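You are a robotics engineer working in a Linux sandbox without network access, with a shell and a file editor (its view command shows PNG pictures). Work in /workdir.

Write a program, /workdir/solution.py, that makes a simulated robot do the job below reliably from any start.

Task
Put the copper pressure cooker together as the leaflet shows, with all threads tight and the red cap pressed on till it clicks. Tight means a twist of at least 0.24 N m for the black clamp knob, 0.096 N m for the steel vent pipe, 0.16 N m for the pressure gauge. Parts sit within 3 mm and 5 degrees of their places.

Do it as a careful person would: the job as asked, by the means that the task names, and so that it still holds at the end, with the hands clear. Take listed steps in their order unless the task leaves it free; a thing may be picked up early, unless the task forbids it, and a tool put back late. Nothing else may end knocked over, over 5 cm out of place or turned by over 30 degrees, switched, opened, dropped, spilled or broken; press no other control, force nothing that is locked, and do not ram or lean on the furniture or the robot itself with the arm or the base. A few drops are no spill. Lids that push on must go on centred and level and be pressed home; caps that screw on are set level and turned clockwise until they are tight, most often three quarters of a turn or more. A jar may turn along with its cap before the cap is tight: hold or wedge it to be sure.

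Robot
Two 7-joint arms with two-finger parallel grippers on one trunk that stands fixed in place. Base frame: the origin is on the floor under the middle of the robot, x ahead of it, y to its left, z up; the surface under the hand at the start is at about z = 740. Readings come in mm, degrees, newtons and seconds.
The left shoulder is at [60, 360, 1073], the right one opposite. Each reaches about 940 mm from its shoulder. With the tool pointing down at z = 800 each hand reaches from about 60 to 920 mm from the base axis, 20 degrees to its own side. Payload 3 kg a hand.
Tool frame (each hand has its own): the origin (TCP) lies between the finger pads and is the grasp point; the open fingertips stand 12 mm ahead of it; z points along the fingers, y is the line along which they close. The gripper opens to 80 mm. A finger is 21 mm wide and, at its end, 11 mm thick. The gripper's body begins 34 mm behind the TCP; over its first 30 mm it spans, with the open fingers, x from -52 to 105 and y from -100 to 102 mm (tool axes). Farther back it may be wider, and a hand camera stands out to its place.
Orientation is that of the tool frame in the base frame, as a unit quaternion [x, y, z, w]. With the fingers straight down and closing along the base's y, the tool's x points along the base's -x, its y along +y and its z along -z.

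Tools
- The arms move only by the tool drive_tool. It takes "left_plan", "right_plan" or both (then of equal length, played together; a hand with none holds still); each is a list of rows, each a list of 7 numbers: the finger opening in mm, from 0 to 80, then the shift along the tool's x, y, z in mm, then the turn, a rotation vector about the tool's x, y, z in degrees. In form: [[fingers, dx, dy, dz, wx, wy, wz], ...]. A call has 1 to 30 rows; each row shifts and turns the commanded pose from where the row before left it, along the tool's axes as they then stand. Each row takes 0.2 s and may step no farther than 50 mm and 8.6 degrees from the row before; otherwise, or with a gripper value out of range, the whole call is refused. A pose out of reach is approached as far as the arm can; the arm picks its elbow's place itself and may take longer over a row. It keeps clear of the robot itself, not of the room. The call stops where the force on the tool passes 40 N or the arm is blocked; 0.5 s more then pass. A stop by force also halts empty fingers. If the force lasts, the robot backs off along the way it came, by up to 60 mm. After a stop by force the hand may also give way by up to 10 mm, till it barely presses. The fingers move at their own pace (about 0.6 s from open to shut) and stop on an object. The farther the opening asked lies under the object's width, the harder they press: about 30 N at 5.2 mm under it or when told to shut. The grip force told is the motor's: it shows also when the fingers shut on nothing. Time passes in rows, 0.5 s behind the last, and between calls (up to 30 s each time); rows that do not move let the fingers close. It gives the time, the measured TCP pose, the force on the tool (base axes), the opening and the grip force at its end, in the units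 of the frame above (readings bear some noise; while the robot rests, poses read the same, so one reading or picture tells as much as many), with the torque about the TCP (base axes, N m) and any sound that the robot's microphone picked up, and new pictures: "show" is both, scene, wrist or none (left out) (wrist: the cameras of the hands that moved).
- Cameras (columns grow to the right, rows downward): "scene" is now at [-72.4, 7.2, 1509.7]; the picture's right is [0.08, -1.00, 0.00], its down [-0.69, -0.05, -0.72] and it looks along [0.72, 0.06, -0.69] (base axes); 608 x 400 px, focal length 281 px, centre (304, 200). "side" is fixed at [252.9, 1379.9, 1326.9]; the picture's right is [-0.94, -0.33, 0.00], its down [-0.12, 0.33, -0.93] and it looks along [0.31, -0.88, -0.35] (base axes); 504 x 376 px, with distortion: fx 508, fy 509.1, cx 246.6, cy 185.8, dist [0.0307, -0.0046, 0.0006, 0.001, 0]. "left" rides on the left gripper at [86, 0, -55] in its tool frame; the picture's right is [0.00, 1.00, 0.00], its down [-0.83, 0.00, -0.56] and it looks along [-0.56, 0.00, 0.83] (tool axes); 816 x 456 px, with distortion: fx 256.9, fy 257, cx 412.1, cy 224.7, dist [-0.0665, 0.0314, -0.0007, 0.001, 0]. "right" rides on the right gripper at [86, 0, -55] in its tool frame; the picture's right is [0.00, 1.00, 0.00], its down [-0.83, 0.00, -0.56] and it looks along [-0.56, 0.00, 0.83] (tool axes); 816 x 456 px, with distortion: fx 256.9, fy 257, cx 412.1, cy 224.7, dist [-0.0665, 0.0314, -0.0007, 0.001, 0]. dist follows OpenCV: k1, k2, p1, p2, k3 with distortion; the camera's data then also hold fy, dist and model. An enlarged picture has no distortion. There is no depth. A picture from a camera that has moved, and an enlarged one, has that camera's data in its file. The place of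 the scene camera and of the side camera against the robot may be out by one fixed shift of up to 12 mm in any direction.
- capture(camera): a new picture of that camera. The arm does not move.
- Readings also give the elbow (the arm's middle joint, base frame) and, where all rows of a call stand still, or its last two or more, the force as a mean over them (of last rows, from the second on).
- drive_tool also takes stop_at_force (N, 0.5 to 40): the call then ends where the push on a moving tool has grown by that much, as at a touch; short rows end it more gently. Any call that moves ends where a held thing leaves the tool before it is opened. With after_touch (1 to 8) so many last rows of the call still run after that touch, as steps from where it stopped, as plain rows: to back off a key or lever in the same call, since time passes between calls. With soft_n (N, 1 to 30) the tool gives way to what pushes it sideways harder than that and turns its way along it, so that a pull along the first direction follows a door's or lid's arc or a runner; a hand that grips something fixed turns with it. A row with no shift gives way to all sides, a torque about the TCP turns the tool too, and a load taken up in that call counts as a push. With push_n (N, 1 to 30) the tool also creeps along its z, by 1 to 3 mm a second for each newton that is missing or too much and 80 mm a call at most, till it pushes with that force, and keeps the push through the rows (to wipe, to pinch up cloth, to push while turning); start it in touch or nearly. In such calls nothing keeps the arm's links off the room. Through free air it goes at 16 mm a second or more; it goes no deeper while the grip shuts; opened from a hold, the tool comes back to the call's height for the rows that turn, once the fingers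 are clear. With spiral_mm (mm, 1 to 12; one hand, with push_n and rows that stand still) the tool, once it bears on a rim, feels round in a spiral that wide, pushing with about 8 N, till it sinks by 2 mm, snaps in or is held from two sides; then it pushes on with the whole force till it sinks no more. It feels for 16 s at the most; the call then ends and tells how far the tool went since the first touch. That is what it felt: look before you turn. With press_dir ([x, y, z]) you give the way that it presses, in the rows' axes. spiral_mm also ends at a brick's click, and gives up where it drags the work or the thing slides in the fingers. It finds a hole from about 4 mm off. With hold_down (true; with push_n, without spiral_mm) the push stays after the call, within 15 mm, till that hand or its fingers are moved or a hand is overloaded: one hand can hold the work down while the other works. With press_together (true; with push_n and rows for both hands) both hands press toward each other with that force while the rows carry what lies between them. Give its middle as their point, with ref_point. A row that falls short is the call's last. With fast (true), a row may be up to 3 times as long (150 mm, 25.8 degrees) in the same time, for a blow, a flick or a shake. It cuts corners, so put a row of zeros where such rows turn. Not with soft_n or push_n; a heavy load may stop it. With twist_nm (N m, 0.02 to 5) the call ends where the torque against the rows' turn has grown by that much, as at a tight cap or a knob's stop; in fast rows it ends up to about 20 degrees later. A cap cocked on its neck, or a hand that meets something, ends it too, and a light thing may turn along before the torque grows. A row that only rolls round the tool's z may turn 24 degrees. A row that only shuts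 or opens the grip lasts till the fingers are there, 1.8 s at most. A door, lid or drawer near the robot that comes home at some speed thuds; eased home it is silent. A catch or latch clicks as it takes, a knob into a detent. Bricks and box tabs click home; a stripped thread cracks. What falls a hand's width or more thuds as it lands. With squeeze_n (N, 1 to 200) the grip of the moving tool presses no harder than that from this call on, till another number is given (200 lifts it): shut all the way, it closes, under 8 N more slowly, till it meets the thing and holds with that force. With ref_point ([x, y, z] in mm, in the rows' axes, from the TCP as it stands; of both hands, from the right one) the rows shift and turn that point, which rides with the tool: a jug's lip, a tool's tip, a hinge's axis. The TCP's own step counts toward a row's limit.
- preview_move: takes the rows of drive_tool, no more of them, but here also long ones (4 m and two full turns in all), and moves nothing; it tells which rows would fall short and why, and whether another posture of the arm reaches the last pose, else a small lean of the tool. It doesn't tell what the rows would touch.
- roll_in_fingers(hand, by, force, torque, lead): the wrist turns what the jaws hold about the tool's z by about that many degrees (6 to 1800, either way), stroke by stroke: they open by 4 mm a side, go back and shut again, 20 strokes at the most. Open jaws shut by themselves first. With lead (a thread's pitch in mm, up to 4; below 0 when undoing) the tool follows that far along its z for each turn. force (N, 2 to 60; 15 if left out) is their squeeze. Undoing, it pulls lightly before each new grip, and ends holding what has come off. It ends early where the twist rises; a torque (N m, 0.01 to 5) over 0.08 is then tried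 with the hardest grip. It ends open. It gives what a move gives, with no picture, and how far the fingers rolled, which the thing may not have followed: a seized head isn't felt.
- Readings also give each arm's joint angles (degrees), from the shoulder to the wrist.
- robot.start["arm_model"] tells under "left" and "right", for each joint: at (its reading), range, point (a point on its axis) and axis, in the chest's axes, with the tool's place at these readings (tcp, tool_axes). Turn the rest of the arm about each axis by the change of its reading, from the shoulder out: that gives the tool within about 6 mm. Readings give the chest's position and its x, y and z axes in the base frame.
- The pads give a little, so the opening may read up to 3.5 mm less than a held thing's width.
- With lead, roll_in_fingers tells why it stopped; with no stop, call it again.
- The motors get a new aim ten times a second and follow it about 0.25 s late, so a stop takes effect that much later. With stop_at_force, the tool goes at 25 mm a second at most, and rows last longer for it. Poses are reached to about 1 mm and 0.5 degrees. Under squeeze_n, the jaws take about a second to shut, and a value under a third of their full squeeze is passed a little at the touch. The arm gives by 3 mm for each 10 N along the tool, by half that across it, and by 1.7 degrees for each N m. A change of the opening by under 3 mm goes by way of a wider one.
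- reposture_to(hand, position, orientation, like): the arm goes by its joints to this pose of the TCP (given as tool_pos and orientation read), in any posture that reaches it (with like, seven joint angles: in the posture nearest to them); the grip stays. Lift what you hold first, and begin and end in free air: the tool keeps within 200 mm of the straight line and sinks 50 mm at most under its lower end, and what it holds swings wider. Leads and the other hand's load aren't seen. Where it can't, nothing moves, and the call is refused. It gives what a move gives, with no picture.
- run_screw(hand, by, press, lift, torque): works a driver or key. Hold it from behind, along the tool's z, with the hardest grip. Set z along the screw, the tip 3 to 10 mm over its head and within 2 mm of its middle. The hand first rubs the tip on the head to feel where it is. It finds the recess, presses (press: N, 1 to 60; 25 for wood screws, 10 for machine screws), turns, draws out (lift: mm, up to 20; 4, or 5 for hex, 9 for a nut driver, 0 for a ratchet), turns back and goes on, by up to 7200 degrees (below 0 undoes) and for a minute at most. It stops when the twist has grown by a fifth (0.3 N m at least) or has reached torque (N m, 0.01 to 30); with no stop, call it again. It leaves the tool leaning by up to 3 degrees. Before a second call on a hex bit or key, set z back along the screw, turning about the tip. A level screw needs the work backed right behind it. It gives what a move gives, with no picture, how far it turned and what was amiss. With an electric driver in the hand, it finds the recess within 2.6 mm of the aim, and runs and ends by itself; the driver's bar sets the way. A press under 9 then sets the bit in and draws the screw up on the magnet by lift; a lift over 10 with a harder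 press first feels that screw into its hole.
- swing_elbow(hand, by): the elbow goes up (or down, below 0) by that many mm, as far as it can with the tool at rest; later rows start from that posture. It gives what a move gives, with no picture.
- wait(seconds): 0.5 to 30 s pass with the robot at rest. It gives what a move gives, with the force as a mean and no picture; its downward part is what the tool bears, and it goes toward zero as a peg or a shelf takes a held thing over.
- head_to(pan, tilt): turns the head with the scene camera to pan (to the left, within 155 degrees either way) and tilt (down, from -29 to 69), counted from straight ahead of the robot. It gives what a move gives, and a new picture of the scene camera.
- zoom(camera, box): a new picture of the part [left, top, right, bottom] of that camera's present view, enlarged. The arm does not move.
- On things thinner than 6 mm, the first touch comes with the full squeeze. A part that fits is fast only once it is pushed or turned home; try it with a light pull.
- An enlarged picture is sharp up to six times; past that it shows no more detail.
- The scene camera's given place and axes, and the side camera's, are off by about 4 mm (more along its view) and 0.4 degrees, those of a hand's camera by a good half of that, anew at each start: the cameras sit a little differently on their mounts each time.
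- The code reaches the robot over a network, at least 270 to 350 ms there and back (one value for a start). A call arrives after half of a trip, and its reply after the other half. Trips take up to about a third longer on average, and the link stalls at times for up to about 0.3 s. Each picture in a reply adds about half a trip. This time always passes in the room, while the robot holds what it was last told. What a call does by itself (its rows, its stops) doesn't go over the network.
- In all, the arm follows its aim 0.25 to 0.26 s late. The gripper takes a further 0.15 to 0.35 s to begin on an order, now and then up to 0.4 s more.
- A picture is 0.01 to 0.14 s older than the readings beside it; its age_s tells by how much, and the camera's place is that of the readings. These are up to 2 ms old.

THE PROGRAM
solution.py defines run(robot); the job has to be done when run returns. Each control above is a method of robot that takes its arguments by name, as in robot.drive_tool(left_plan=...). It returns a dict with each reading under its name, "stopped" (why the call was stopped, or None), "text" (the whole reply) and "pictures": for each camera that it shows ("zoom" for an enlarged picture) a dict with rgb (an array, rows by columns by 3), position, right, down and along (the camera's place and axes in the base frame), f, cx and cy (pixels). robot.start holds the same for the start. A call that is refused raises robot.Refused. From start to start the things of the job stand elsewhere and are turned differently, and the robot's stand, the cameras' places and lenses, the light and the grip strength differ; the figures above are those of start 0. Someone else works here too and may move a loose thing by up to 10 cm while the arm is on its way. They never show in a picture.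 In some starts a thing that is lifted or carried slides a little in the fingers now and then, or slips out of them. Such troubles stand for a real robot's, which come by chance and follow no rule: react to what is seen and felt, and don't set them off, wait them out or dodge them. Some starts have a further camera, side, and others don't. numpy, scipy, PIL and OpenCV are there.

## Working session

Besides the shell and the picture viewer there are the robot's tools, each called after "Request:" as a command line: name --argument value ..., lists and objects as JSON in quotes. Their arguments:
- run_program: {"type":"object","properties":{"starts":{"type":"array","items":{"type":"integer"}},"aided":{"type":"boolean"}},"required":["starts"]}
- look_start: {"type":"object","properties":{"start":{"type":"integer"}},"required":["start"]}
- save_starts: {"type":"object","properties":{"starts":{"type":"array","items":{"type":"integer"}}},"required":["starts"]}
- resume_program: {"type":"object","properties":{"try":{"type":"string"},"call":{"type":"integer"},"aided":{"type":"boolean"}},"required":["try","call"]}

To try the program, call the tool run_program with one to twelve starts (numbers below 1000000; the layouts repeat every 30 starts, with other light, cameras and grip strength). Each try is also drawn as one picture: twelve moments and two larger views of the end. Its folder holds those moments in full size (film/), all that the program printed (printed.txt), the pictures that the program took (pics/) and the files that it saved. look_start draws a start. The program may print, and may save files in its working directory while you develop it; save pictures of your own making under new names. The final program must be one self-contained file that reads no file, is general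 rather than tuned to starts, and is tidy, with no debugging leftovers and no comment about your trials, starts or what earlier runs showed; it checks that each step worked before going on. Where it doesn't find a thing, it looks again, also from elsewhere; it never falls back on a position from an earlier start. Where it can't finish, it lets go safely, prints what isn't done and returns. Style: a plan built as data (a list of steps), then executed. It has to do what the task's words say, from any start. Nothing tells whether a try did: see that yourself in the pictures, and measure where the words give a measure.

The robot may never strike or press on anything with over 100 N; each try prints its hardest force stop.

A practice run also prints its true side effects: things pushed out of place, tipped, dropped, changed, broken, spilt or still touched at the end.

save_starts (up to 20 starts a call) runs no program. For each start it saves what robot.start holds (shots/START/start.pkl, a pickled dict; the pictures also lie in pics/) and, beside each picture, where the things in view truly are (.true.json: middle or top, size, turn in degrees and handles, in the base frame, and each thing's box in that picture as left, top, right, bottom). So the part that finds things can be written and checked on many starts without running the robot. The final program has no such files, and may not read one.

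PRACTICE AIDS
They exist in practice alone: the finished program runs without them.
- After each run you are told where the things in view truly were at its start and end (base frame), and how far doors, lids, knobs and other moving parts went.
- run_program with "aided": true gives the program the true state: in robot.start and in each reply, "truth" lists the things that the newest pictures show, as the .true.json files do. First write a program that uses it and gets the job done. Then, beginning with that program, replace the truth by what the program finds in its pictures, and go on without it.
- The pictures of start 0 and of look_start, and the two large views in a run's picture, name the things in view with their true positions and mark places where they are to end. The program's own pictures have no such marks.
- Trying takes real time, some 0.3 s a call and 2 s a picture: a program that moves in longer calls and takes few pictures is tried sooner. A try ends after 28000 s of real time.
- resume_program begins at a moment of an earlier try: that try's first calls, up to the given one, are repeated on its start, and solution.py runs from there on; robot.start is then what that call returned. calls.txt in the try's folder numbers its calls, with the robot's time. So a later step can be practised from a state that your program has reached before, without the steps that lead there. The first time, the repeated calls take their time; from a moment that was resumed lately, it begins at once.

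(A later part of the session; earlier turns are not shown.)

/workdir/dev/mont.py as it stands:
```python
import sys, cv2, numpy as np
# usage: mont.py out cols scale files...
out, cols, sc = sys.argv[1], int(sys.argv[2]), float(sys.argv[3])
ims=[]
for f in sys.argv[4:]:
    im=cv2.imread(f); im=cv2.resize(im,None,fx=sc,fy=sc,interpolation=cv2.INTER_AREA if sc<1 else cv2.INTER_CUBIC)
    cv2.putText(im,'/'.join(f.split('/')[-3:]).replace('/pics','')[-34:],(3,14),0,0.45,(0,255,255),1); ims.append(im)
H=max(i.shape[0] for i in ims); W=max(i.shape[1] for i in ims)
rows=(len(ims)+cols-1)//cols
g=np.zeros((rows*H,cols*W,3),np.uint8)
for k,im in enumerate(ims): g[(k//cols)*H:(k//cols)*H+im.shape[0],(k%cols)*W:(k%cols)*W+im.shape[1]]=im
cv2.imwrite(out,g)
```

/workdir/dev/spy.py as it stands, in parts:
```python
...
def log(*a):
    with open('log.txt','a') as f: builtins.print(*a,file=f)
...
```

View /workdir/v/a.jpg

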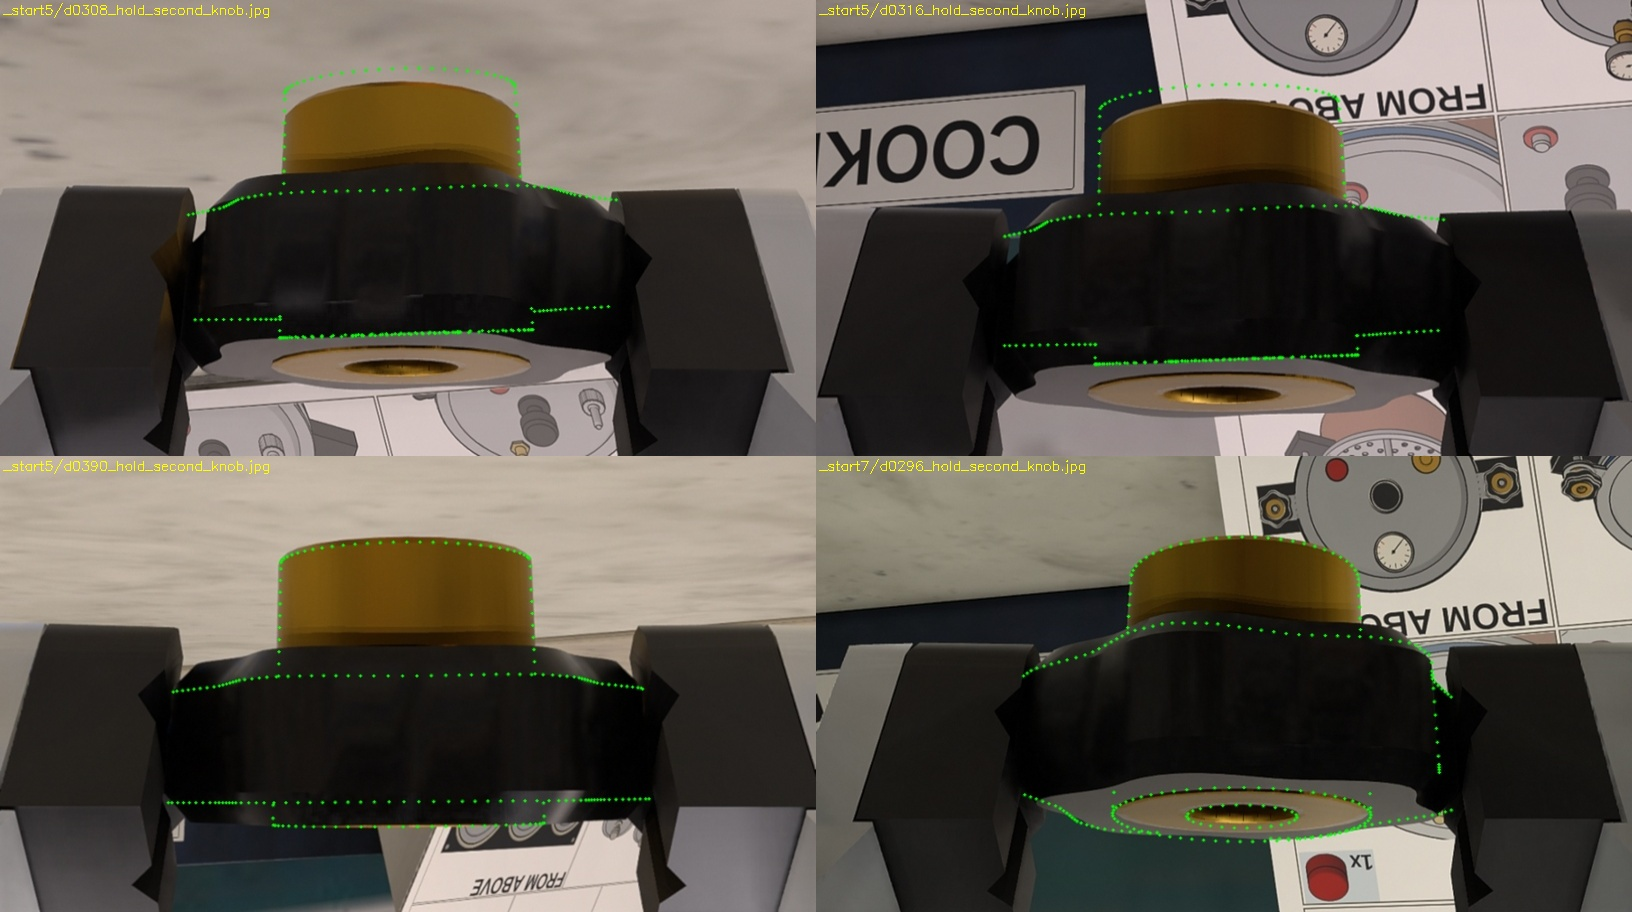

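```bash
cd /workdir/runs; grep -n "TROUBLE" -B12 027_start1/log.txt | cut -c1-160| sed 's/ cpu[0-9]*//' | tail -13; grep -h "weight" 027_start3/log.txt | cut -c1-150| sed 's/ cpu[0-9]*//'; for s in 0 1 2 3 4 5 6 7 17; do grep -h "set_on" 027_start$s/log.txt | head -1| cut -d']' -f2- ; done; python3 - <<'E'
import re,glob,collections,numpy as np
S=collections.defaultdict(list); I=collections.defaultdict(list)
for f in glob.glob('/workdir/runs/027_*/log.txt'):
    for l in open(f):
        m=re.search(r'  (track|hold) ([a-z ]+?) +[\[d].* s(\d\.\d\d)',l)
        if m: S[m[1],m[2].split()[-1]].append(float(m[3]))
        m=re.search(r'INSPECTED ([a-z ]+) \[(.*?)\] \[(.*?)\]',l)
        if m: I[m[1].split()[-1]].append(np.array(m[2].split()+m[3].split(),float))
for k,v in sorted(S.items()): print(k,len(v),np.percentile(v,[0,10,50]).round(2))
for k,v in I.items(): v=np.array(v); print(k,len(v),'max d %.1f'%np.linalg.norm(v[:,:3],axis=1).max(),'xy rms %.1f'%np.sqrt((v[:,:2]**2).sum(1).mean()),'z %.1f+-%.1f'%(v[:,2].mean(),v[:,2].std()),'max ang %.1f'%np.linalg.norm(v[:,3:],axis=1).max())
E
python3 ../dev/mont.py ../v/a.jpg 1 1 027_start3/d0820_track_weight.jpg 027_start1/d0488_track_first_knob.jpg; python3 -c "
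import cv2; a=cv2.imread('/workdir/v/a.jpg'); cv2.imwrite('/workdir/v/a.jpg',cv2.resize(a,None,fx=.55,fy=.55,interpolation=cv2.INTER_AREA))"
```

```text
172-[951s c441] SCREW first knob
173-[951s c441]   visit first knob l0s240(4) w35.8 at [739.4 113.4 844.5]
174-[968s c444]   track first knob [739.6 113.  846.6] T0.3 y-82.2 d[-0.8 -0.1  0. ] r[-0.   0.   0.1] s0.86
175-[973s c446]   track first knob [739.4 113.  847. ] T0.3 y-82.2 d[-0.2 -0.   0.4] r[0.  0.  0.1] s0.84
176-[980s c449]   lower 12.0 touch=False F[0.9 0.1 0.7] [738.9 112.9 867.6]
177-[987s c453]   wind 175 T-0.001 F[-2.6  1.3  1.2] w34.2 gf13.0 off[-0.3 -0.3 18.5]
178-[997s c458]   wind 175 T-0.070 F[-0.6  1.  -1. ] w34.4 gf12.5 off[ 0.  -0.1 18.2]
179-[1008s c466]   torque 0.050 gf22.2 goal 0.323 turned 2220 0.02 -0.02 0.11 -0.01 0.08 F [-2.9  0.5  0.1]
180-[1018s c471]   wind 200 T0.090 F[-0.8  1.2 -1.1] w34.5 gf12.7 off[-0.1  0.  18.9]
181-[1032s c480]   torque 0.340 gf20.6 goal 0.323 turned 2420 0.18 0.08 0.11 0.06 0.33 0.35 F [ 0.2  0.5 -0.8]
182-[1045s c488]   track lid [740.9   2.5 834.4] T0.0 y-89.5 d[ 0.5 -0.   0.5] r[ 0.   0.  -0.1] s0.67
183-[1045s c488]   track first knob [742.  113.  845.2] T0.3 y-64.0 d[2.  0.  0.1] r[ 0.  -0.  18.2] s0.88
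184:[1045s c488]   TROUBLE the first knob is 3.1 mm and 0.4 degrees off its place
[73s c31]   id [647.5 320.  740. ] weight [646.7 317.5 740.8] T0.0 y-0.0 mid [646.7 317.5 753.6] s0.79 tone 0.5
[1805s c815] MOUNT weight
[1805s c815]   move weight l0/0(0) w26.4 at [712.6  48.7 871.7]
[1816s c818]   track weight [646.5 317.3 740.8] T0.2 y-0.0 d[-0.2 -0.1  0. ] r[-0.1 -0.2 -0. ] s0.86
[1821s c820]   track weight [646.5 317.3 740.8] T0.2 y-0.0 d[-0.  0. -0.] r[-0.1 -0.2 -0. ] s0.44 FAILED
[1821s c820]   TROUBLE the weight is not where it was
[1874s c845]   id [582.5 357.5 740. ] weight [580.  354.8 740.4] T0.0 y-0.0 mid [580.  354.8 753.2] s0.79 tone 0.4
[1874s c845] MOUNT weight
[1874s c845]   move weight l8/8(1) w26.4 at [712.9  48.3 870.9]
[1881s c847]   track weight [579.9 354.9 740.9] T0.3 y-0.0 d[-0.1  0.2  0.5] r[-0.2 -0.2  0. ] s0.83
[1885s c849]   track weight [579.9 354.8 740.7] T0.2 y0.0 d[-0.1 -0.  -0.3] r[-0.1 -0.1  0. ] s0.83
[1897s c856]   hold weight  d[ 0.4 -0.4  0.2] r[-0.2 -0.4 -0.1] s0.89 w26.3
[1902s c860]   hold weight  d[0.  0.1 0. ] r[-0.4  0.4 -0.2] s0.86 w26.3
[1907s c864]   hold weight  d[-0.2 -0.1  0.1] r[ 0.4 -0.3  0.2] s0.83 w26.3
[1930s c874]   track weight [712.4  48.3 871.6] T1.3 y-18.0 d[1.2 0.7 0.5] r[-1.2 -0.   0. ] s0.70
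[1930s c874]   INSPECTED weight [1.  0.5 0.4] [ 0.9  0.2 -0. ]
   set_on [-0.3  0.6 41.3] T0.1 y90.2 F [ 0.6 -0.1 -0.4]
   set_on [ 0.1 -1.  40.2] T0.4 y90.3 F [0.2 0.6 0. ]
   set_on [ 0.3  0.8 39.8] T0.1 y180.0 F [ 0.1 -0.2 -1.1]
   set_on [ 1.3  0.1 46.2] T0.2 y90.3 F [-1.  -0.8 -1. ]
   set_on [-0.5 -1.  46.6] T0.2 y90.0 F [-0.3  1.3  0.3]
   set_on [-1.   0.3 51.1] T0.1 y90.1 F [ 0.4  0.4 -1.2]
   set_on [ 0.9  0.9 49.9] T0.0 y89.8 F [ 0.4 -0.6 -0.3]
   set_on [ 0.1  0.1 56.8] T0.2 y89.6 F [ 0.7 -0.2 -0.8]
   set_on [-0.8  0.1 52.5] T0.0 y90.3 F [-1.   0.4  0.5]
('hold', 'cap') 24 [0.81 0.84 0.87]
('hold', 'gauge') 26 [0.64 0.7  0.78]
('hold', 'insert') 35 [0.49 0.58 0.67]
('hold', 'knob') 77 [0.59 0.67 0.83]
('hold', 'lid') 52 [0.65 0.66 0.75]
('hold', 'pipe') 25 [0.73 0.76 0.8 ]
('hold', 'ring') 27 [0.72 0.73 0.86]
('hold', 'trivet') 29 [0.48 0.56 0.7 ]
('hold', 'weight') 24 [0.78 0.83 0.87]
('track', 'cap') 48 [0.67 0.72 0.8 ]
('track', 'gauge') 50 [0.56 0.64 0.75]
('track', 'insert') 35 [0.5  0.56 0.64]
('track', 'knob') 193 [0.56 0.79 0.87]
('track', 'lid') 262 [0.55 0.63 0.72]
('track', 'pipe') 50 [0.44 0.49 0.69]
('track', 'pot') 131 [0.44 0.57 0.65]
('track', 'ring') 27 [0.66 0.71 0.79]
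('track', 'trivet') 29 [0.46 0.51 0.64]
('track', 'weight') 26 [0.44 0.7  0.85]
insert 9 max d 1.9 xy rms 1.3 z 0.3+-0.3 max ang 0.7
ring 9 max d 1.9 xy rms 0.8 z 0.1+-0.6 max ang 0.5
lid 9 max d 1.6 xy rms 1.1 z 0.1+-0.3 max ang 0.5
knob 58 max d 1.6 xy rms 0.6 z 0.1+-0.7 max ang 1.9
pipe 16 max d 0.6 xy rms 0.3 z 0.1+-0.2 max ang 1.0
cap 16 max d 2.4 xy rms 0.3 z -1.4+-0.8 max ang 3.7
gauge 16 max d 1.0 xy rms 0.3 z 0.2+-0.3 max ang 0.5
weight 8 max d 1.2 xy rms 0.8 z -0.2+-0.3 max ang 0.9
trivet 8 max d 2.2 xy rms 1.2 z 0.7+-0.7 max ang 1.2
```

View /workdir/v/a.jpg

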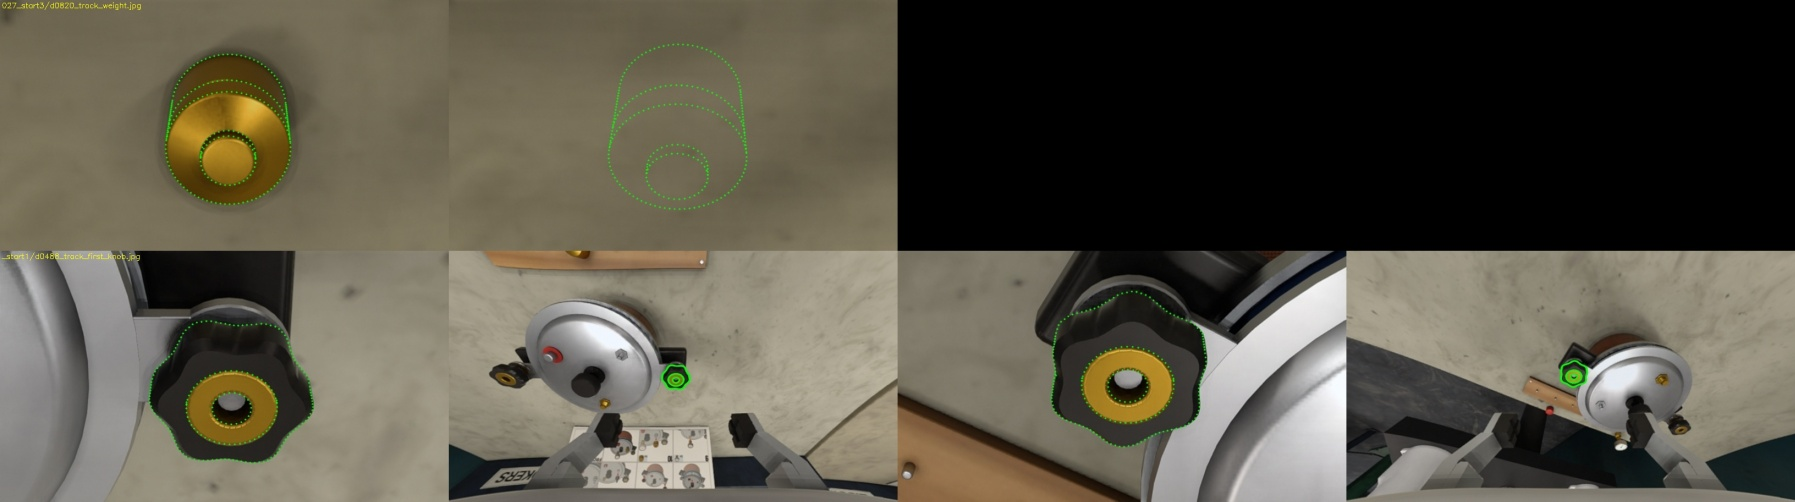

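```bash
cd /workdir && ls && wc -l src/*.py
```

```text
__pycache__
dev
pics
runs
shots
solution.py
src
start0
v
  137 src/a_geometry.py
  202 src/b_solids.py
  184 src/c_vision.py
  219 src/d_arm.py
   95 src/e_camera.py
  184 src/f_parts.py
  145 src/g_cell.py
   90 src/h_plan_view.py
  208 src/i_scout.py
  126 src/j_planner.py
  271 src/k_fitter.py
   57 src/l_plan.py
 1918 total
```

```bash
cd /workdir && cat src/a_geometry.py src/b_solids.py src/c_vision.py
```

```text
"""Assembles the pressure cooker as its leaflet shows.

Every part has a small solid model that is fitted to the edges in the hand cameras' pictures, on the
table, in the fingers and at its place. Grasps are searched for reach and clearance. The job is the
list PLAN at the end of the file; each step is checked before the next one begins.

Units are mm, degrees, N and N m. A pose is a 4 x 4 matrix, in the base frame unless named otherwise.
"""
import contextlib
import functools
import itertools
import re
from dataclasses import dataclass

import cv2
import numpy as np
from scipy import ndimage
from scipy.spatial import cKDTree
from scipy.spatial.transform import Rotation


class Trouble(Exception):
    """Something did not go as planned."""


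class Misplaced(Trouble):
    """A part is seen near its seat, but not on it."""


# ---------------------------------------------------------------------------------------------
# Poses
# ---------------------------------------------------------------------------------------------

X, Y, Z = np.eye(3)


def unit(v):
    v = np.asarray(v, float)
    return v / np.maximum(np.linalg.norm(v, axis=-1, keepdims=True), 1e-9)


def frame(rotation=np.eye(3), position=(0, 0, 0)):
    pose = np.eye(4)
    pose[:3, :3], pose[:3, 3] = rotation, position
    return pose


def shift(*offset):
    return frame(position=np.ravel(offset))


def turn(vector, about=(0, 0, 0)):
    """The turn by a rotation vector about a point."""
    rotation = Rotation.from_rotvec(np.asarray(vector, float), degrees=True).as_matrix()
    return frame(rotation, about - rotation @ np.asarray(about, float))


def turn_of(pose):
    return Rotation.from_matrix(pose[..., :3, :3]).as_rotvec(degrees=True)


def inverse(pose):
    return np.linalg.inv(pose)


def place_of(pose):
    return pose[..., :3, 3].copy()


def axis_of(pose):
    return pose[..., :3, 2].copy()


def carry(pose, points):
    """Points moved by a pose, or by each of a stack of poses."""
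    points = np.asarray(points, float)
    moved = points.reshape(-1, 3) @ np.swapaxes(pose[..., :3, :3], -1, -2) + pose[..., None, :3, 3]
    return moved.reshape(pose.shape[:-2] + points.shape)


def angle_between(a, b):
    return np.degrees(np.arccos(np.clip(np.sum(unit(a) * unit(b), axis=-1), -1, 1)))


def swing(a, b, about=(0, 0, 0)):
    """The least turn that takes direction a to direction b."""
    normal = np.cross(a, b)
    if np.linalg.norm(normal) < 1e-6:
        normal = np.cross(a, X if abs(unit(a)[0]) < 0.9 else Y)
    return turn(unit(normal) * angle_between(a, b), about)


def wrap(angle, period=360.0):
    return (angle + period / 2) % period - period / 2


def heading(v):
    return np.degrees(np.arctan2(v[..., 1], v[..., 0]))


def toward(angle):
    angle = np.radians(angle)
    return np.stack([np.cos(angle), np.sin(angle), np.zeros_like(angle)], axis=-1)


def flat_distance(a, b):
    return np.linalg.norm((np.asarray(a) - b)[..., :2], axis=-1)


def steps_up_to(end, count):
    """At least so many even steps from zero to the end, zero left out."""
    count = max(int(np.ceil(count - 1e-6)), 1)
    return end * np.arange(1, count + 1) / count


def standing(position, yaw=0.0):
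    return shift(position) @ turn(Z * yaw)


def raised(pose, height):
    return shift(0, 0, height) @ pose


def tilt_of(pose):
    return angle_between(axis_of(pose), Z)


def levelled(pose):
    return swing(axis_of(pose), Z, place_of(pose)) @ pose


FINGERS_DOWN = turn(Y * 180)


def hand_pose(position, yaw=0.0, lean=0.0):
    """Fingers down, the camera behind them as seen along yaw; lean tips the fingers away from it."""
    return standing(position, yaw) @ turn(-Y * lean) @ FINGERS_DOWN


# ---------------------------------------------------------------------------------------------
# Solids: their outlines as a camera sees them, what they hide, and how far points are from them
# ---------------------------------------------------------------------------------------------

def polygon_distance(corners, points):
    """Distance of plane points from a closed polygon, negative inside."""
    start = corners[:, None]
    side = np.roll(corners, -1, axis=0)[:, None] - start
    offset = points[None] - start
    along = np.clip((offset * side).sum(-1) / (side * side).sum(-1), 0, 1)
    distance = np.linalg.norm(offset - along[..., None] * side, axis=-1).min(axis=0)
    straddles = (offset[..., 1] >= 0) != (offset[..., 1] >= side[..., 1])
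    left = (side[..., 0] * offset[..., 1] - side[..., 1] * offset[..., 0]) * side[..., 1] > 0
    return np.where((straddles & left).sum(axis=0) % 2, -distance, distance)


class Lathe:
    """A turned solid. The profile of (radius, height) runs anticlockwise; creases are its sharp corners."""

    def __init__(self, profile, creases=(), at=(0, 0)):
        self.profile, self.creases = np.array(profile, float), set(creases)
        self.centre = np.array([*at, 0.0])
        self.sides = np.roll(self.profile, -1, axis=0) - self.profile
        self.normals = unit(self.sides[:, ::-1] * [1, -1])
        radius = self.profile[:, 0].max()
        self.box = self.centre + [[-radius, -radius, self.profile[:, 1].min()], [radius, radius, self.profile[:, 1].max()]]

    def outline(self, eye, spacing):
        """Points of the edges that face the eye, with their directions and outward normals."""
        eye = eye - self.centre
        found = []
        for i, (radius, height) in enumerate(self.profile):
            before, after = self.normals[i - 1], self.normals[i]
            if radius > 0:
                out = toward(np.linspace(0, 360, int(np.clip(6.3 * radius / spacing, 14, 240)), endpoint=False))
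                seen = [n[0] * (out @ eye - radius) + n[1] * (eye[2] - height) > 0 for n in (before, after)]
                convex = before[0] * after[1] - before[1] * after[0] > 0
                out = out[(seen[0] != seen[1]) & convex | seen[0] & seen[1] & (i in self.creases)]
                normal = unit(before + after)
                found.append((out * radius + Z * height, np.cross(Z, out), out * normal[0] + Z * normal[1]))
            length = np.linalg.norm(self.sides[i])
            if after[0] > 0.2 and length > 1.5:
                cosine = (radius - after[1] * (eye[2] - height) / after[0]) / max(np.hypot(*eye[:2]), 1e-6)
                if abs(cosine) < 1:
                    count = int(np.ceil(length / spacing))
                    r, z = (self.profile[i] + np.outer((np.arange(count) + 0.5) / count, self.sides[i])).T
                    for out in toward(heading(eye) + np.degrees(np.arccos(cosine)) * np.array([1, -1])):
                        found.append((np.outer(r, out) + np.outer(z, Z),
                                      np.tile(unit(out * self.sides[i, 0] + Z * self.sides[i, 1]), (count, 1)),
                                      np.tile(out * after[0] + Z * after[1], (count, 1))))
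        points, directions, normals = map(np.concatenate, zip(*found))
        return points + self.centre, directions, normals

    def hides(self, points, eye):
        start, ray = (points - self.centre)[None], (eye - points)[None]
        (r, z), (dr, dz) = self.profile.T[..., None], self.sides.T[..., None]
        dz = np.where(np.abs(dz) < 0.01, 0.01, dz)
        r_start, r_ray = r + dr / dz * (start[..., 2] - z), dr / dz * ray[..., 2]
        a = (ray[..., :2] ** 2).sum(-1) - r_ray ** 2
        b = (start[..., :2] * ray[..., :2]).sum(-1) - r_start * r_ray
        c = (start[..., :2] ** 2).sum(-1) - r_start ** 2
        square = b * b - a * c
        hidden = np.zeros(len(points), bool)
        for sign in (1, -1):
            t = (-b + sign * np.sqrt(square.clip(0))) / np.where(np.abs(a) < 1e-9, 1e-9, a)
            along = (start[..., 2] + t * ray[..., 2] - z) / dz
            hidden |= ((square > 0) & (t > 0) & (t < 1) & (along >= 0) & (along <= 1)).any(axis=0)
        return hidden

    def distance(self, points):
        points = points - self.centre
        return polygon_distance(self.profile, np.c_[np.hypot(points[:, 0], points[:, 1]) + 1e-6, points[:, 2]])

    def surface(self, spacing):
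        rings = []
        for corner, side in zip(self.profile, self.sides):
            count = int(np.ceil(np.linalg.norm(side) / spacing))
            for r, z in corner + np.outer(np.arange(count) / count, side):
                if r > 0:
                    rings.append(toward(np.linspace(0, 360, max(8, int(6.3 * r / spacing)), endpoint=False)) * r + Z * z)
        return np.concatenate(rings) + self.centre


class Prism:
    """A plane polygon, anticlockwise, drawn out from one height to another."""

    def __init__(self, corners, bottom, top, creases=True):
        self.corners, self.levels, self.creases = np.array(corners, float), (bottom, top), creases
        self.sides = np.roll(self.corners, -1, axis=0) - self.corners
        self.normals = np.c_[unit(self.sides[:, ::-1] * [1, -1]), np.zeros(len(self.sides))]
        self.box = np.array([[*self.corners.min(axis=0), bottom], [*self.corners.max(axis=0), top]])

    def rim(self, spacing):
        """Points round the polygon, with the number of the side that each lies on."""
        counts = np.ceil(np.linalg.norm(self.sides, axis=1) / spacing).astype(int)
        side = np.repeat(np.arange(len(counts)), counts)
        along = np.concatenate([(np.arange(count) + 0.5) / count for count in counts])
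        return np.c_[self.corners[side] + self.sides[side] * along[:, None], np.zeros(len(side))], side

    def outline(self, eye, spacing):
        rim, side = self.rim(spacing)
        wall_seen = ((eye[:2] - self.corners) * self.normals[:, :2]).sum(-1) > 0
        found = []
        for level, up in zip(self.levels, (-1, 1)):
            end_seen = up * (eye[2] - level) > 0
            keep = (wall_seen[side] != end_seen) | wall_seen[side] & end_seen & self.creases
            normals = self.normals[side[keep]]
            found.append((rim[keep] + Z * level, np.cross(Z, normals), unit(normals + up * Z)))
        count = int(np.ceil(np.ptp(self.levels) / spacing))
        heights = self.levels[0] + np.ptp(self.levels) * (np.arange(count) + 0.5) / count
        for i in np.flatnonzero(wall_seen != np.roll(wall_seen, 1)):
            if np.cross(self.normals[i - 1], self.normals[i])[2] > 0:
                found.append((np.c_[np.tile(self.corners[i], (count, 1)), heights], np.tile(Z, (count, 1)),
                              np.tile(unit(self.normals[i - 1] + self.normals[i]), (count, 1))))
        return tuple(map(np.concatenate, zip(*found)))

    def hides(self, points, eye):
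        ray = eye - points
        offset, side = self.corners[:, None] - points[None, :, :2], self.sides[:, None]
        cross = ray[:, 0] * side[..., 1] - ray[:, 1] * side[..., 0]
        cross = np.where(np.abs(cross) < 1e-9, 1e-9, cross)
        t = (offset[..., 0] * side[..., 1] - offset[..., 1] * side[..., 0]) / cross
        along = (offset[..., 0] * ray[:, 1] - offset[..., 1] * ray[:, 0]) / cross
        height = points[:, 2] + t * ray[:, 2]
        hidden = ((t > 0) & (t < 1) & (along >= 0) & (along <= 1)
                  & (height > self.levels[0]) & (height < self.levels[1])).any(axis=0)
        for level in self.levels:
            t = (level - points[:, 2]) / np.where(np.abs(ray[:, 2]) < 1e-9, 1e-9, ray[:, 2])
            hidden |= (t > 0) & (t < 1) & (polygon_distance(self.corners, (points + t[:, None] * ray)[:, :2]) < 0)
        return hidden

    def distance(self, points):
        beside = polygon_distance(self.corners, points[:, :2])
        beyond = np.maximum(self.levels[0] - points[:, 2], points[:, 2] - self.levels[1])
        return np.hypot(beside.clip(0), beyond.clip(0)) + np.maximum(beside, beyond).clip(None, 0)

    def surface(self, spacing):
        rim, _ = self.rim(spacing)
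        rim = np.r_[rim, np.c_[self.corners, np.zeros(len(self.corners))]]
        walls = [rim + Z * z for z in np.linspace(*self.levels, int(np.ceil(np.ptp(self.levels) / spacing)) + 1)]
        grid = np.stack(np.meshgrid(*[np.arange(lo + spacing / 2, hi, spacing) for lo, hi in self.box.T[:2]]), -1).reshape(-1, 2)
        grid = grid[polygon_distance(self.corners, grid) < 0]
        return np.concatenate(walls + [np.c_[grid, np.full(len(grid), z)] for z in self.levels])


def block(xs, ys, zs, creases=True):
    (x0, x1), (y0, y1) = sorted(xs), sorted(ys)
    return Prism([(x0, y0), (x1, y0), (x1, y1), (x0, y1)], *zs, creases)


def cylinder(radius, bottom, top, at=(0, 0), creases=()):
    return Lathe([(0, bottom), (radius, bottom), (radius, top), (0, top)], creases, at)


class Shape:
    """A rigid set of solids. Unseen ones take up room but have no edges to go by."""

    def __init__(self, *solids, unseen=()):
        self.seen, self.solids = solids, (*solids, *unseen)
        corners = np.concatenate([solid.box for solid in self.solids])
        self.box = np.array([corners.min(axis=0), corners.max(axis=0)])
        self.middle, self.size = self.box.mean(axis=0), np.linalg.norm(np.ptp(self.box, axis=0))

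    def outline(self, eye, spacing, framed):
        """The visible edge points with their directions and normals, all in the shape's own frame."""
        edges = [np.concatenate(kind) for kind in zip(*(solid.outline(eye, spacing) for solid in self.seen))]
        points, directions, normals = np.array(edges)[:, framed(edges[0])]
        outside = points + 0.25 * normals
        visible = ~self.hides(outside, eye)
        if len(self.solids) > 1:
            visible &= self.distance(outside, within=1) > 0
        return points[visible], directions[visible], normals[visible]

    def hides(self, points, eye):
        hidden = np.zeros(len(points), bool)
        ray = eye - points
        ray = np.where(np.abs(ray) < 1e-9, 1e-9, ray)
        for solid in self.solids:
            ends = (solid.box[:, None] - points) / ray
            near = ~hidden & (ends.min(axis=0).max(axis=1).clip(0) <= ends.max(axis=0).min(axis=1).clip(None, 1))
            if near.any():
                hidden[near] = solid.hides(points[near], eye)
        return hidden

    def distance(self, points, within):
        """Signed distances of points from the shape, cut off at within."""
        distance = np.full(len(points), float(within))
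        for solid in self.solids:
            near = ((points > solid.box[0] - within) & (points < solid.box[1] + within)).all(axis=1)
            if near.any():
                distance[near] = np.minimum(distance[near], solid.distance(points[near]))
        return distance

    def surface(self, spacing):
        return np.concatenate([solid.surface(spacing) for solid in self.solids])

    def skin(self, spacing):
        """The points of the surface that are not inside another solid."""
        points = self.surface(spacing)
        return points[self.distance(points, 1) > -0.5]


# ---------------------------------------------------------------------------------------------
# Pictures, and fitting shapes to their edges
# ---------------------------------------------------------------------------------------------

LOGARITHMS = np.log(np.arange(256, dtype=np.float32) + 20)
TONES_OF_COLOURS = np.array([[1 / 3, 1 / 3, 1 / 3], [2, -2, 0], [0, 2, -2]], np.float32)


def grain_of(tones, blur):
    """Per pixel, how clearly an edge runs there and in which way, as a vector of twice its angle."""
    across, down = (cv2.Sobel(tones, cv2.CV_32F, *order) * (blur / 8) for order in ((1, 0), (0, 1)))
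    xx, yy, xy = (np.einsum("ijk,ijk->ij", a, b) for a, b in ((across, across), (down, down), (across, down)))
    grain = np.stack([xx - yy, 2 * xy], axis=-1) / (xx + yy + 0.03 ** 2)[..., None]
    return cv2.GaussianBlur(grain, (0, 0), 0.6 * blur)


def half_octave(blur):
    return 2 ** (round(2 * np.log2(blur)) / 2)


class View:
    """A picture with the poses of its camera and hand, and the things that stood before the lens."""

    def __init__(self, picture, camera, tool=None, blinds=()):
        self.picture, self.camera, self.tool, self.blinds = picture, camera, tool, list(blinds)
        self.rgb, self.eye = picture["rgb"], place_of(camera)
        self.focal = np.array([picture["f"], picture.get("fy", picture["f"])])
        self.centre = np.array([picture["cx"], picture["cy"]]) - 0.5
        self.distortion = picture.get("dist", np.zeros(5))

    def seen_from_tool(self):
        """The same view with all its poses in the frame of the tool."""
        back = inverse(self.tool)
        return View(self.picture, back @ self.camera, np.eye(4), [(shape, back @ pose) for shape, pose in self.blinds])

    def project(self, points):
        local = self.camera[:3, :3].T @ (points - self.eye).reshape(-1, 3).T
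        x, y = (local[:2] / local[2].clip(1e-3)).clip(-3, 3)
        if np.any(self.distortion):
            k1, k2, p1, p2, k3 = self.distortion
            square = x * x + y * y
            gain = 1 + square * (k1 + square * (k2 + square * k3))
            x, y = x * gain + 2 * p1 * x * y + p2 * (square + 2 * x * x), y * gain + 2 * p2 * x * y + p1 * (square + 2 * y * y)
        return np.stack([x * self.focal[0] + self.centre[0], y * self.focal[1] + self.centre[1]], -1).reshape(*points.shape[:-1], 2)

    def pixel_size(self, points):
        return ((points - self.eye) @ axis_of(self.camera)).clip(1e-3) / self.focal[0]

    def frames(self, points, margin=3):
        pixels = self.project(points)
        return ((pixels > margin) & (pixels < np.array(self.rgb.shape[1::-1]) - 1 - margin)).all(axis=-1)

    def sees(self, points, others=()):
        seen = self.frames(points)
        for shape, pose in (*self.blinds, *others):
            if seen.any():
                back = inverse(pose)
                seen[seen] = ~shape.hides(carry(back, points[seen]), carry(back, self.eye))
        return seen

    @functools.lru_cache(12)
    def tones(self, blur):
        """The picture as log brightness and two log colour ratios, which shade changes little."""
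        return cv2.GaussianBlur(cv2.transform(LOGARITHMS[self.rgb], TONES_OF_COLOURS), (0, 0), blur)

    @functools.lru_cache(4)
    def grain(self, blur):
        return np.pad(grain_of(self.tones(0.6 * blur), blur)[3:-3, 3:-3], ((3, 3), (3, 3), (0, 0)))

    def sample(self, image, points):
        pixels = self.project(points).astype(np.float32)
        flat = pixels.reshape(-1, 2)
        flat = np.resize(flat, (-(-len(flat) // 1024), 1024, 2))
        values = cv2.remap(image, flat, None, cv2.INTER_LINEAR, borderMode=cv2.BORDER_REPLICATE)
        return values.reshape(-1, *image.shape[2:])[:pixels.size // 2].reshape(*pixels.shape[:-1], *image.shape[2:])

    def edges_near(self, points, directions, reach):
        """For each point of an outline: the way across it, how far along that an edge lies, and its weight."""
        across = unit(np.cross(points - self.eye, directions))
        pixel = self.pixel_size(points)
        step = np.maximum(reach / 8, 0.45 * pixel)
        steps = np.arange(-9, 10)
        probes = (points[:, None, None] + (step[:, None] * steps)[..., None, None] * across[:, None, None]
                  + (step[:, None] * [-2, 0, 2])[:, None, :, None] * directions[:, None, None])
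        profile = self.sample(self.tones(half_octave(max(0.8 * np.median(step / pixel), 0.7))), probes).mean(axis=2)
        slope = np.linalg.norm(profile[:, 2:] - profile[:, :-2], axis=-1)
        before, peak, after = slope[:, :-2], slope[:, 1:-1], slope[:, 2:]
        weight = peak ** 2 / (peak ** 2 + 0.06 ** 2)
        merit = ((peak > before) & (peak >= after)) * np.sqrt(peak) * weight * np.exp(-(steps[2:-2] / 7.0) ** 2)
        best = (np.arange(len(points)), merit.argmax(axis=1))
        fraction = 0.5 * (after - before)[best] / np.maximum((2 * peak - before - after)[best], 1e-6)
        return across, (steps[2:-2][best[1]] + fraction.clip(-0.5, 0.5)) * step, weight[best] * (merit[best] > 0)

    def match(self, points, directions, offsets, blur):
        """How well an outline lies on edges after each of these shifts; blur is in mm."""
        run = unit(self.project(points + 0.1 * directions) - self.project(points))
        wanted = np.c_[run[:, 1] ** 2 - run[:, 0] ** 2, -2 * run[:, 0] * run[:, 1]]
        grain = self.grain(half_octave(max(blur / np.median(self.pixel_size(points)), 1)))
        return self.sample(grain, points + offsets[:, None]).reshape(len(offsets), -1) @ wanted.ravel() / len(points)

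    def outline(self, shape, pose, others=(), spacing=None):
        """The points of a shape's edges that this picture shows, with their directions."""
        pixel = np.linalg.norm(carry(pose, shape.middle) - self.eye) / self.focal[0]
        spacing = spacing or np.clip(shape.size / 45, 2 * pixel, 12 * pixel)
        points, directions, normals = shape.outline(carry(inverse(pose), self.eye), spacing,
                                                    lambda edge: self.frames(carry(pose, edge)))
        seen = self.sees(carry(pose, points + 0.3 * normals), others)
        return carry(pose, points[seen]), directions[seen] @ pose[:3, :3].T


def align(outline, views, pose, centre, leeway, reaches):
    """Moves a pose till its outline lies on the views' edges.

    The leeway tells by how much the first guess may be off, along and about the base axes; each reach
    is one round that looks so far for edges. Gives the pose and the share of the outline that has an edge.
    """
    stiffness = 1 / np.array(leeway, float) ** 2
    total, support = np.zeros(6), 0.0
    for reach in reaches:
        rows, offsets, weights, blurs = [], [], [], []
        for view in views:
            points, directions = outline(view, pose)
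            if len(points) > 5:
                across, offset, weight = view.edges_near(points, directions, reach)
                rows.append(np.c_[across, np.radians(np.cross(points - centre, across))])
                offsets.append(offset)
                weights.append(weight)
                blurs.append(np.hypot(0.12, 0.5 * view.pixel_size(points)))
        if not rows:
            return pose, 0.0
        rows, offsets, weights, blurs = map(np.concatenate, (rows, offsets, weights, blurs))
        change = np.zeros(6)
        for width in (0.7, 0.5, 0.35, 0.25, 0.25):
            scale = np.maximum(blurs, width * reach)
            trust = weights / (1 + ((offsets - rows @ change) / scale) ** 2) ** 2 / (4 * scale ** 2)
            change = np.linalg.solve(rows.T @ (trust[:, None] * rows) + np.diag(stiffness),
                                     rows.T @ (trust * offsets) - stiffness * total)
        support = float(np.mean(weights * (np.abs(offsets - rows @ change) < 2.2 * blurs)))
        pose = shift(change[:3]) @ turn(change[3:], centre) @ pose
        centre, total = centre + change[:3], total + change
    return pose, support


def reaches_from(first):
    return [*np.geomspace(first, 0.6, int(np.ceil(np.log(max(first, 0.7) / 0.6) / np.log(1.45))) + 1), 0.6]


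def fit(shape, pose, views, leeway, reach=3.0, others=()):
    """The pose of a shape that suits the views best, and the share of its outline that they confirm."""
    return align(lambda view, now: view.outline(shape, now, others), views, pose,
                 carry(pose, shape.middle), leeway, reaches_from(reach))


def best_matches(shape, guesses, views, offsets, others=()):
    """The guessed poses, each after the shift that suits the views best, the best of them first."""
    rated = []
    for pose in guesses:
        scores = np.zeros(len(offsets))
        for view in views:
            points, directions = view.outline(shape, pose, others, spacing=shape.size / 30)
            if len(points) > 5:
                scores += view.match(points, directions, offsets, 1.4)
        rated.append((scores.max(), shift(offsets[scores.argmax()]) @ pose))
    return [pose for _, pose in sorted(rated, key=lambda item: -item[0])]


def locate(shape, guesses, views, offsets, leeway, others=()):
    """Fits a shape that is probably at the first of the guesses, but may be off by one of the offsets."""
    near = fit(shape, guesses[0], views, leeway, 2.5, others)
    match = best_matches(shape, guesses, views, offsets, others)[0]
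    if np.abs(carry(match, shape.box) - carry(near[0], shape.box)).max() < 2 and near[1] > 0.5:
        return near
    far = fit(shape, match, views, leeway, 2.5, others)
    return far if far[1] > near[1] + 0.04 else near


def lattice(*steps):
    return np.stack(np.meshgrid(*steps, indexing="ij"), axis=-1).reshape(-1, len(steps)).astype(float)


def spread(half, step):
    return np.arange(-round(half / step), round(half / step) + 1) * step
```

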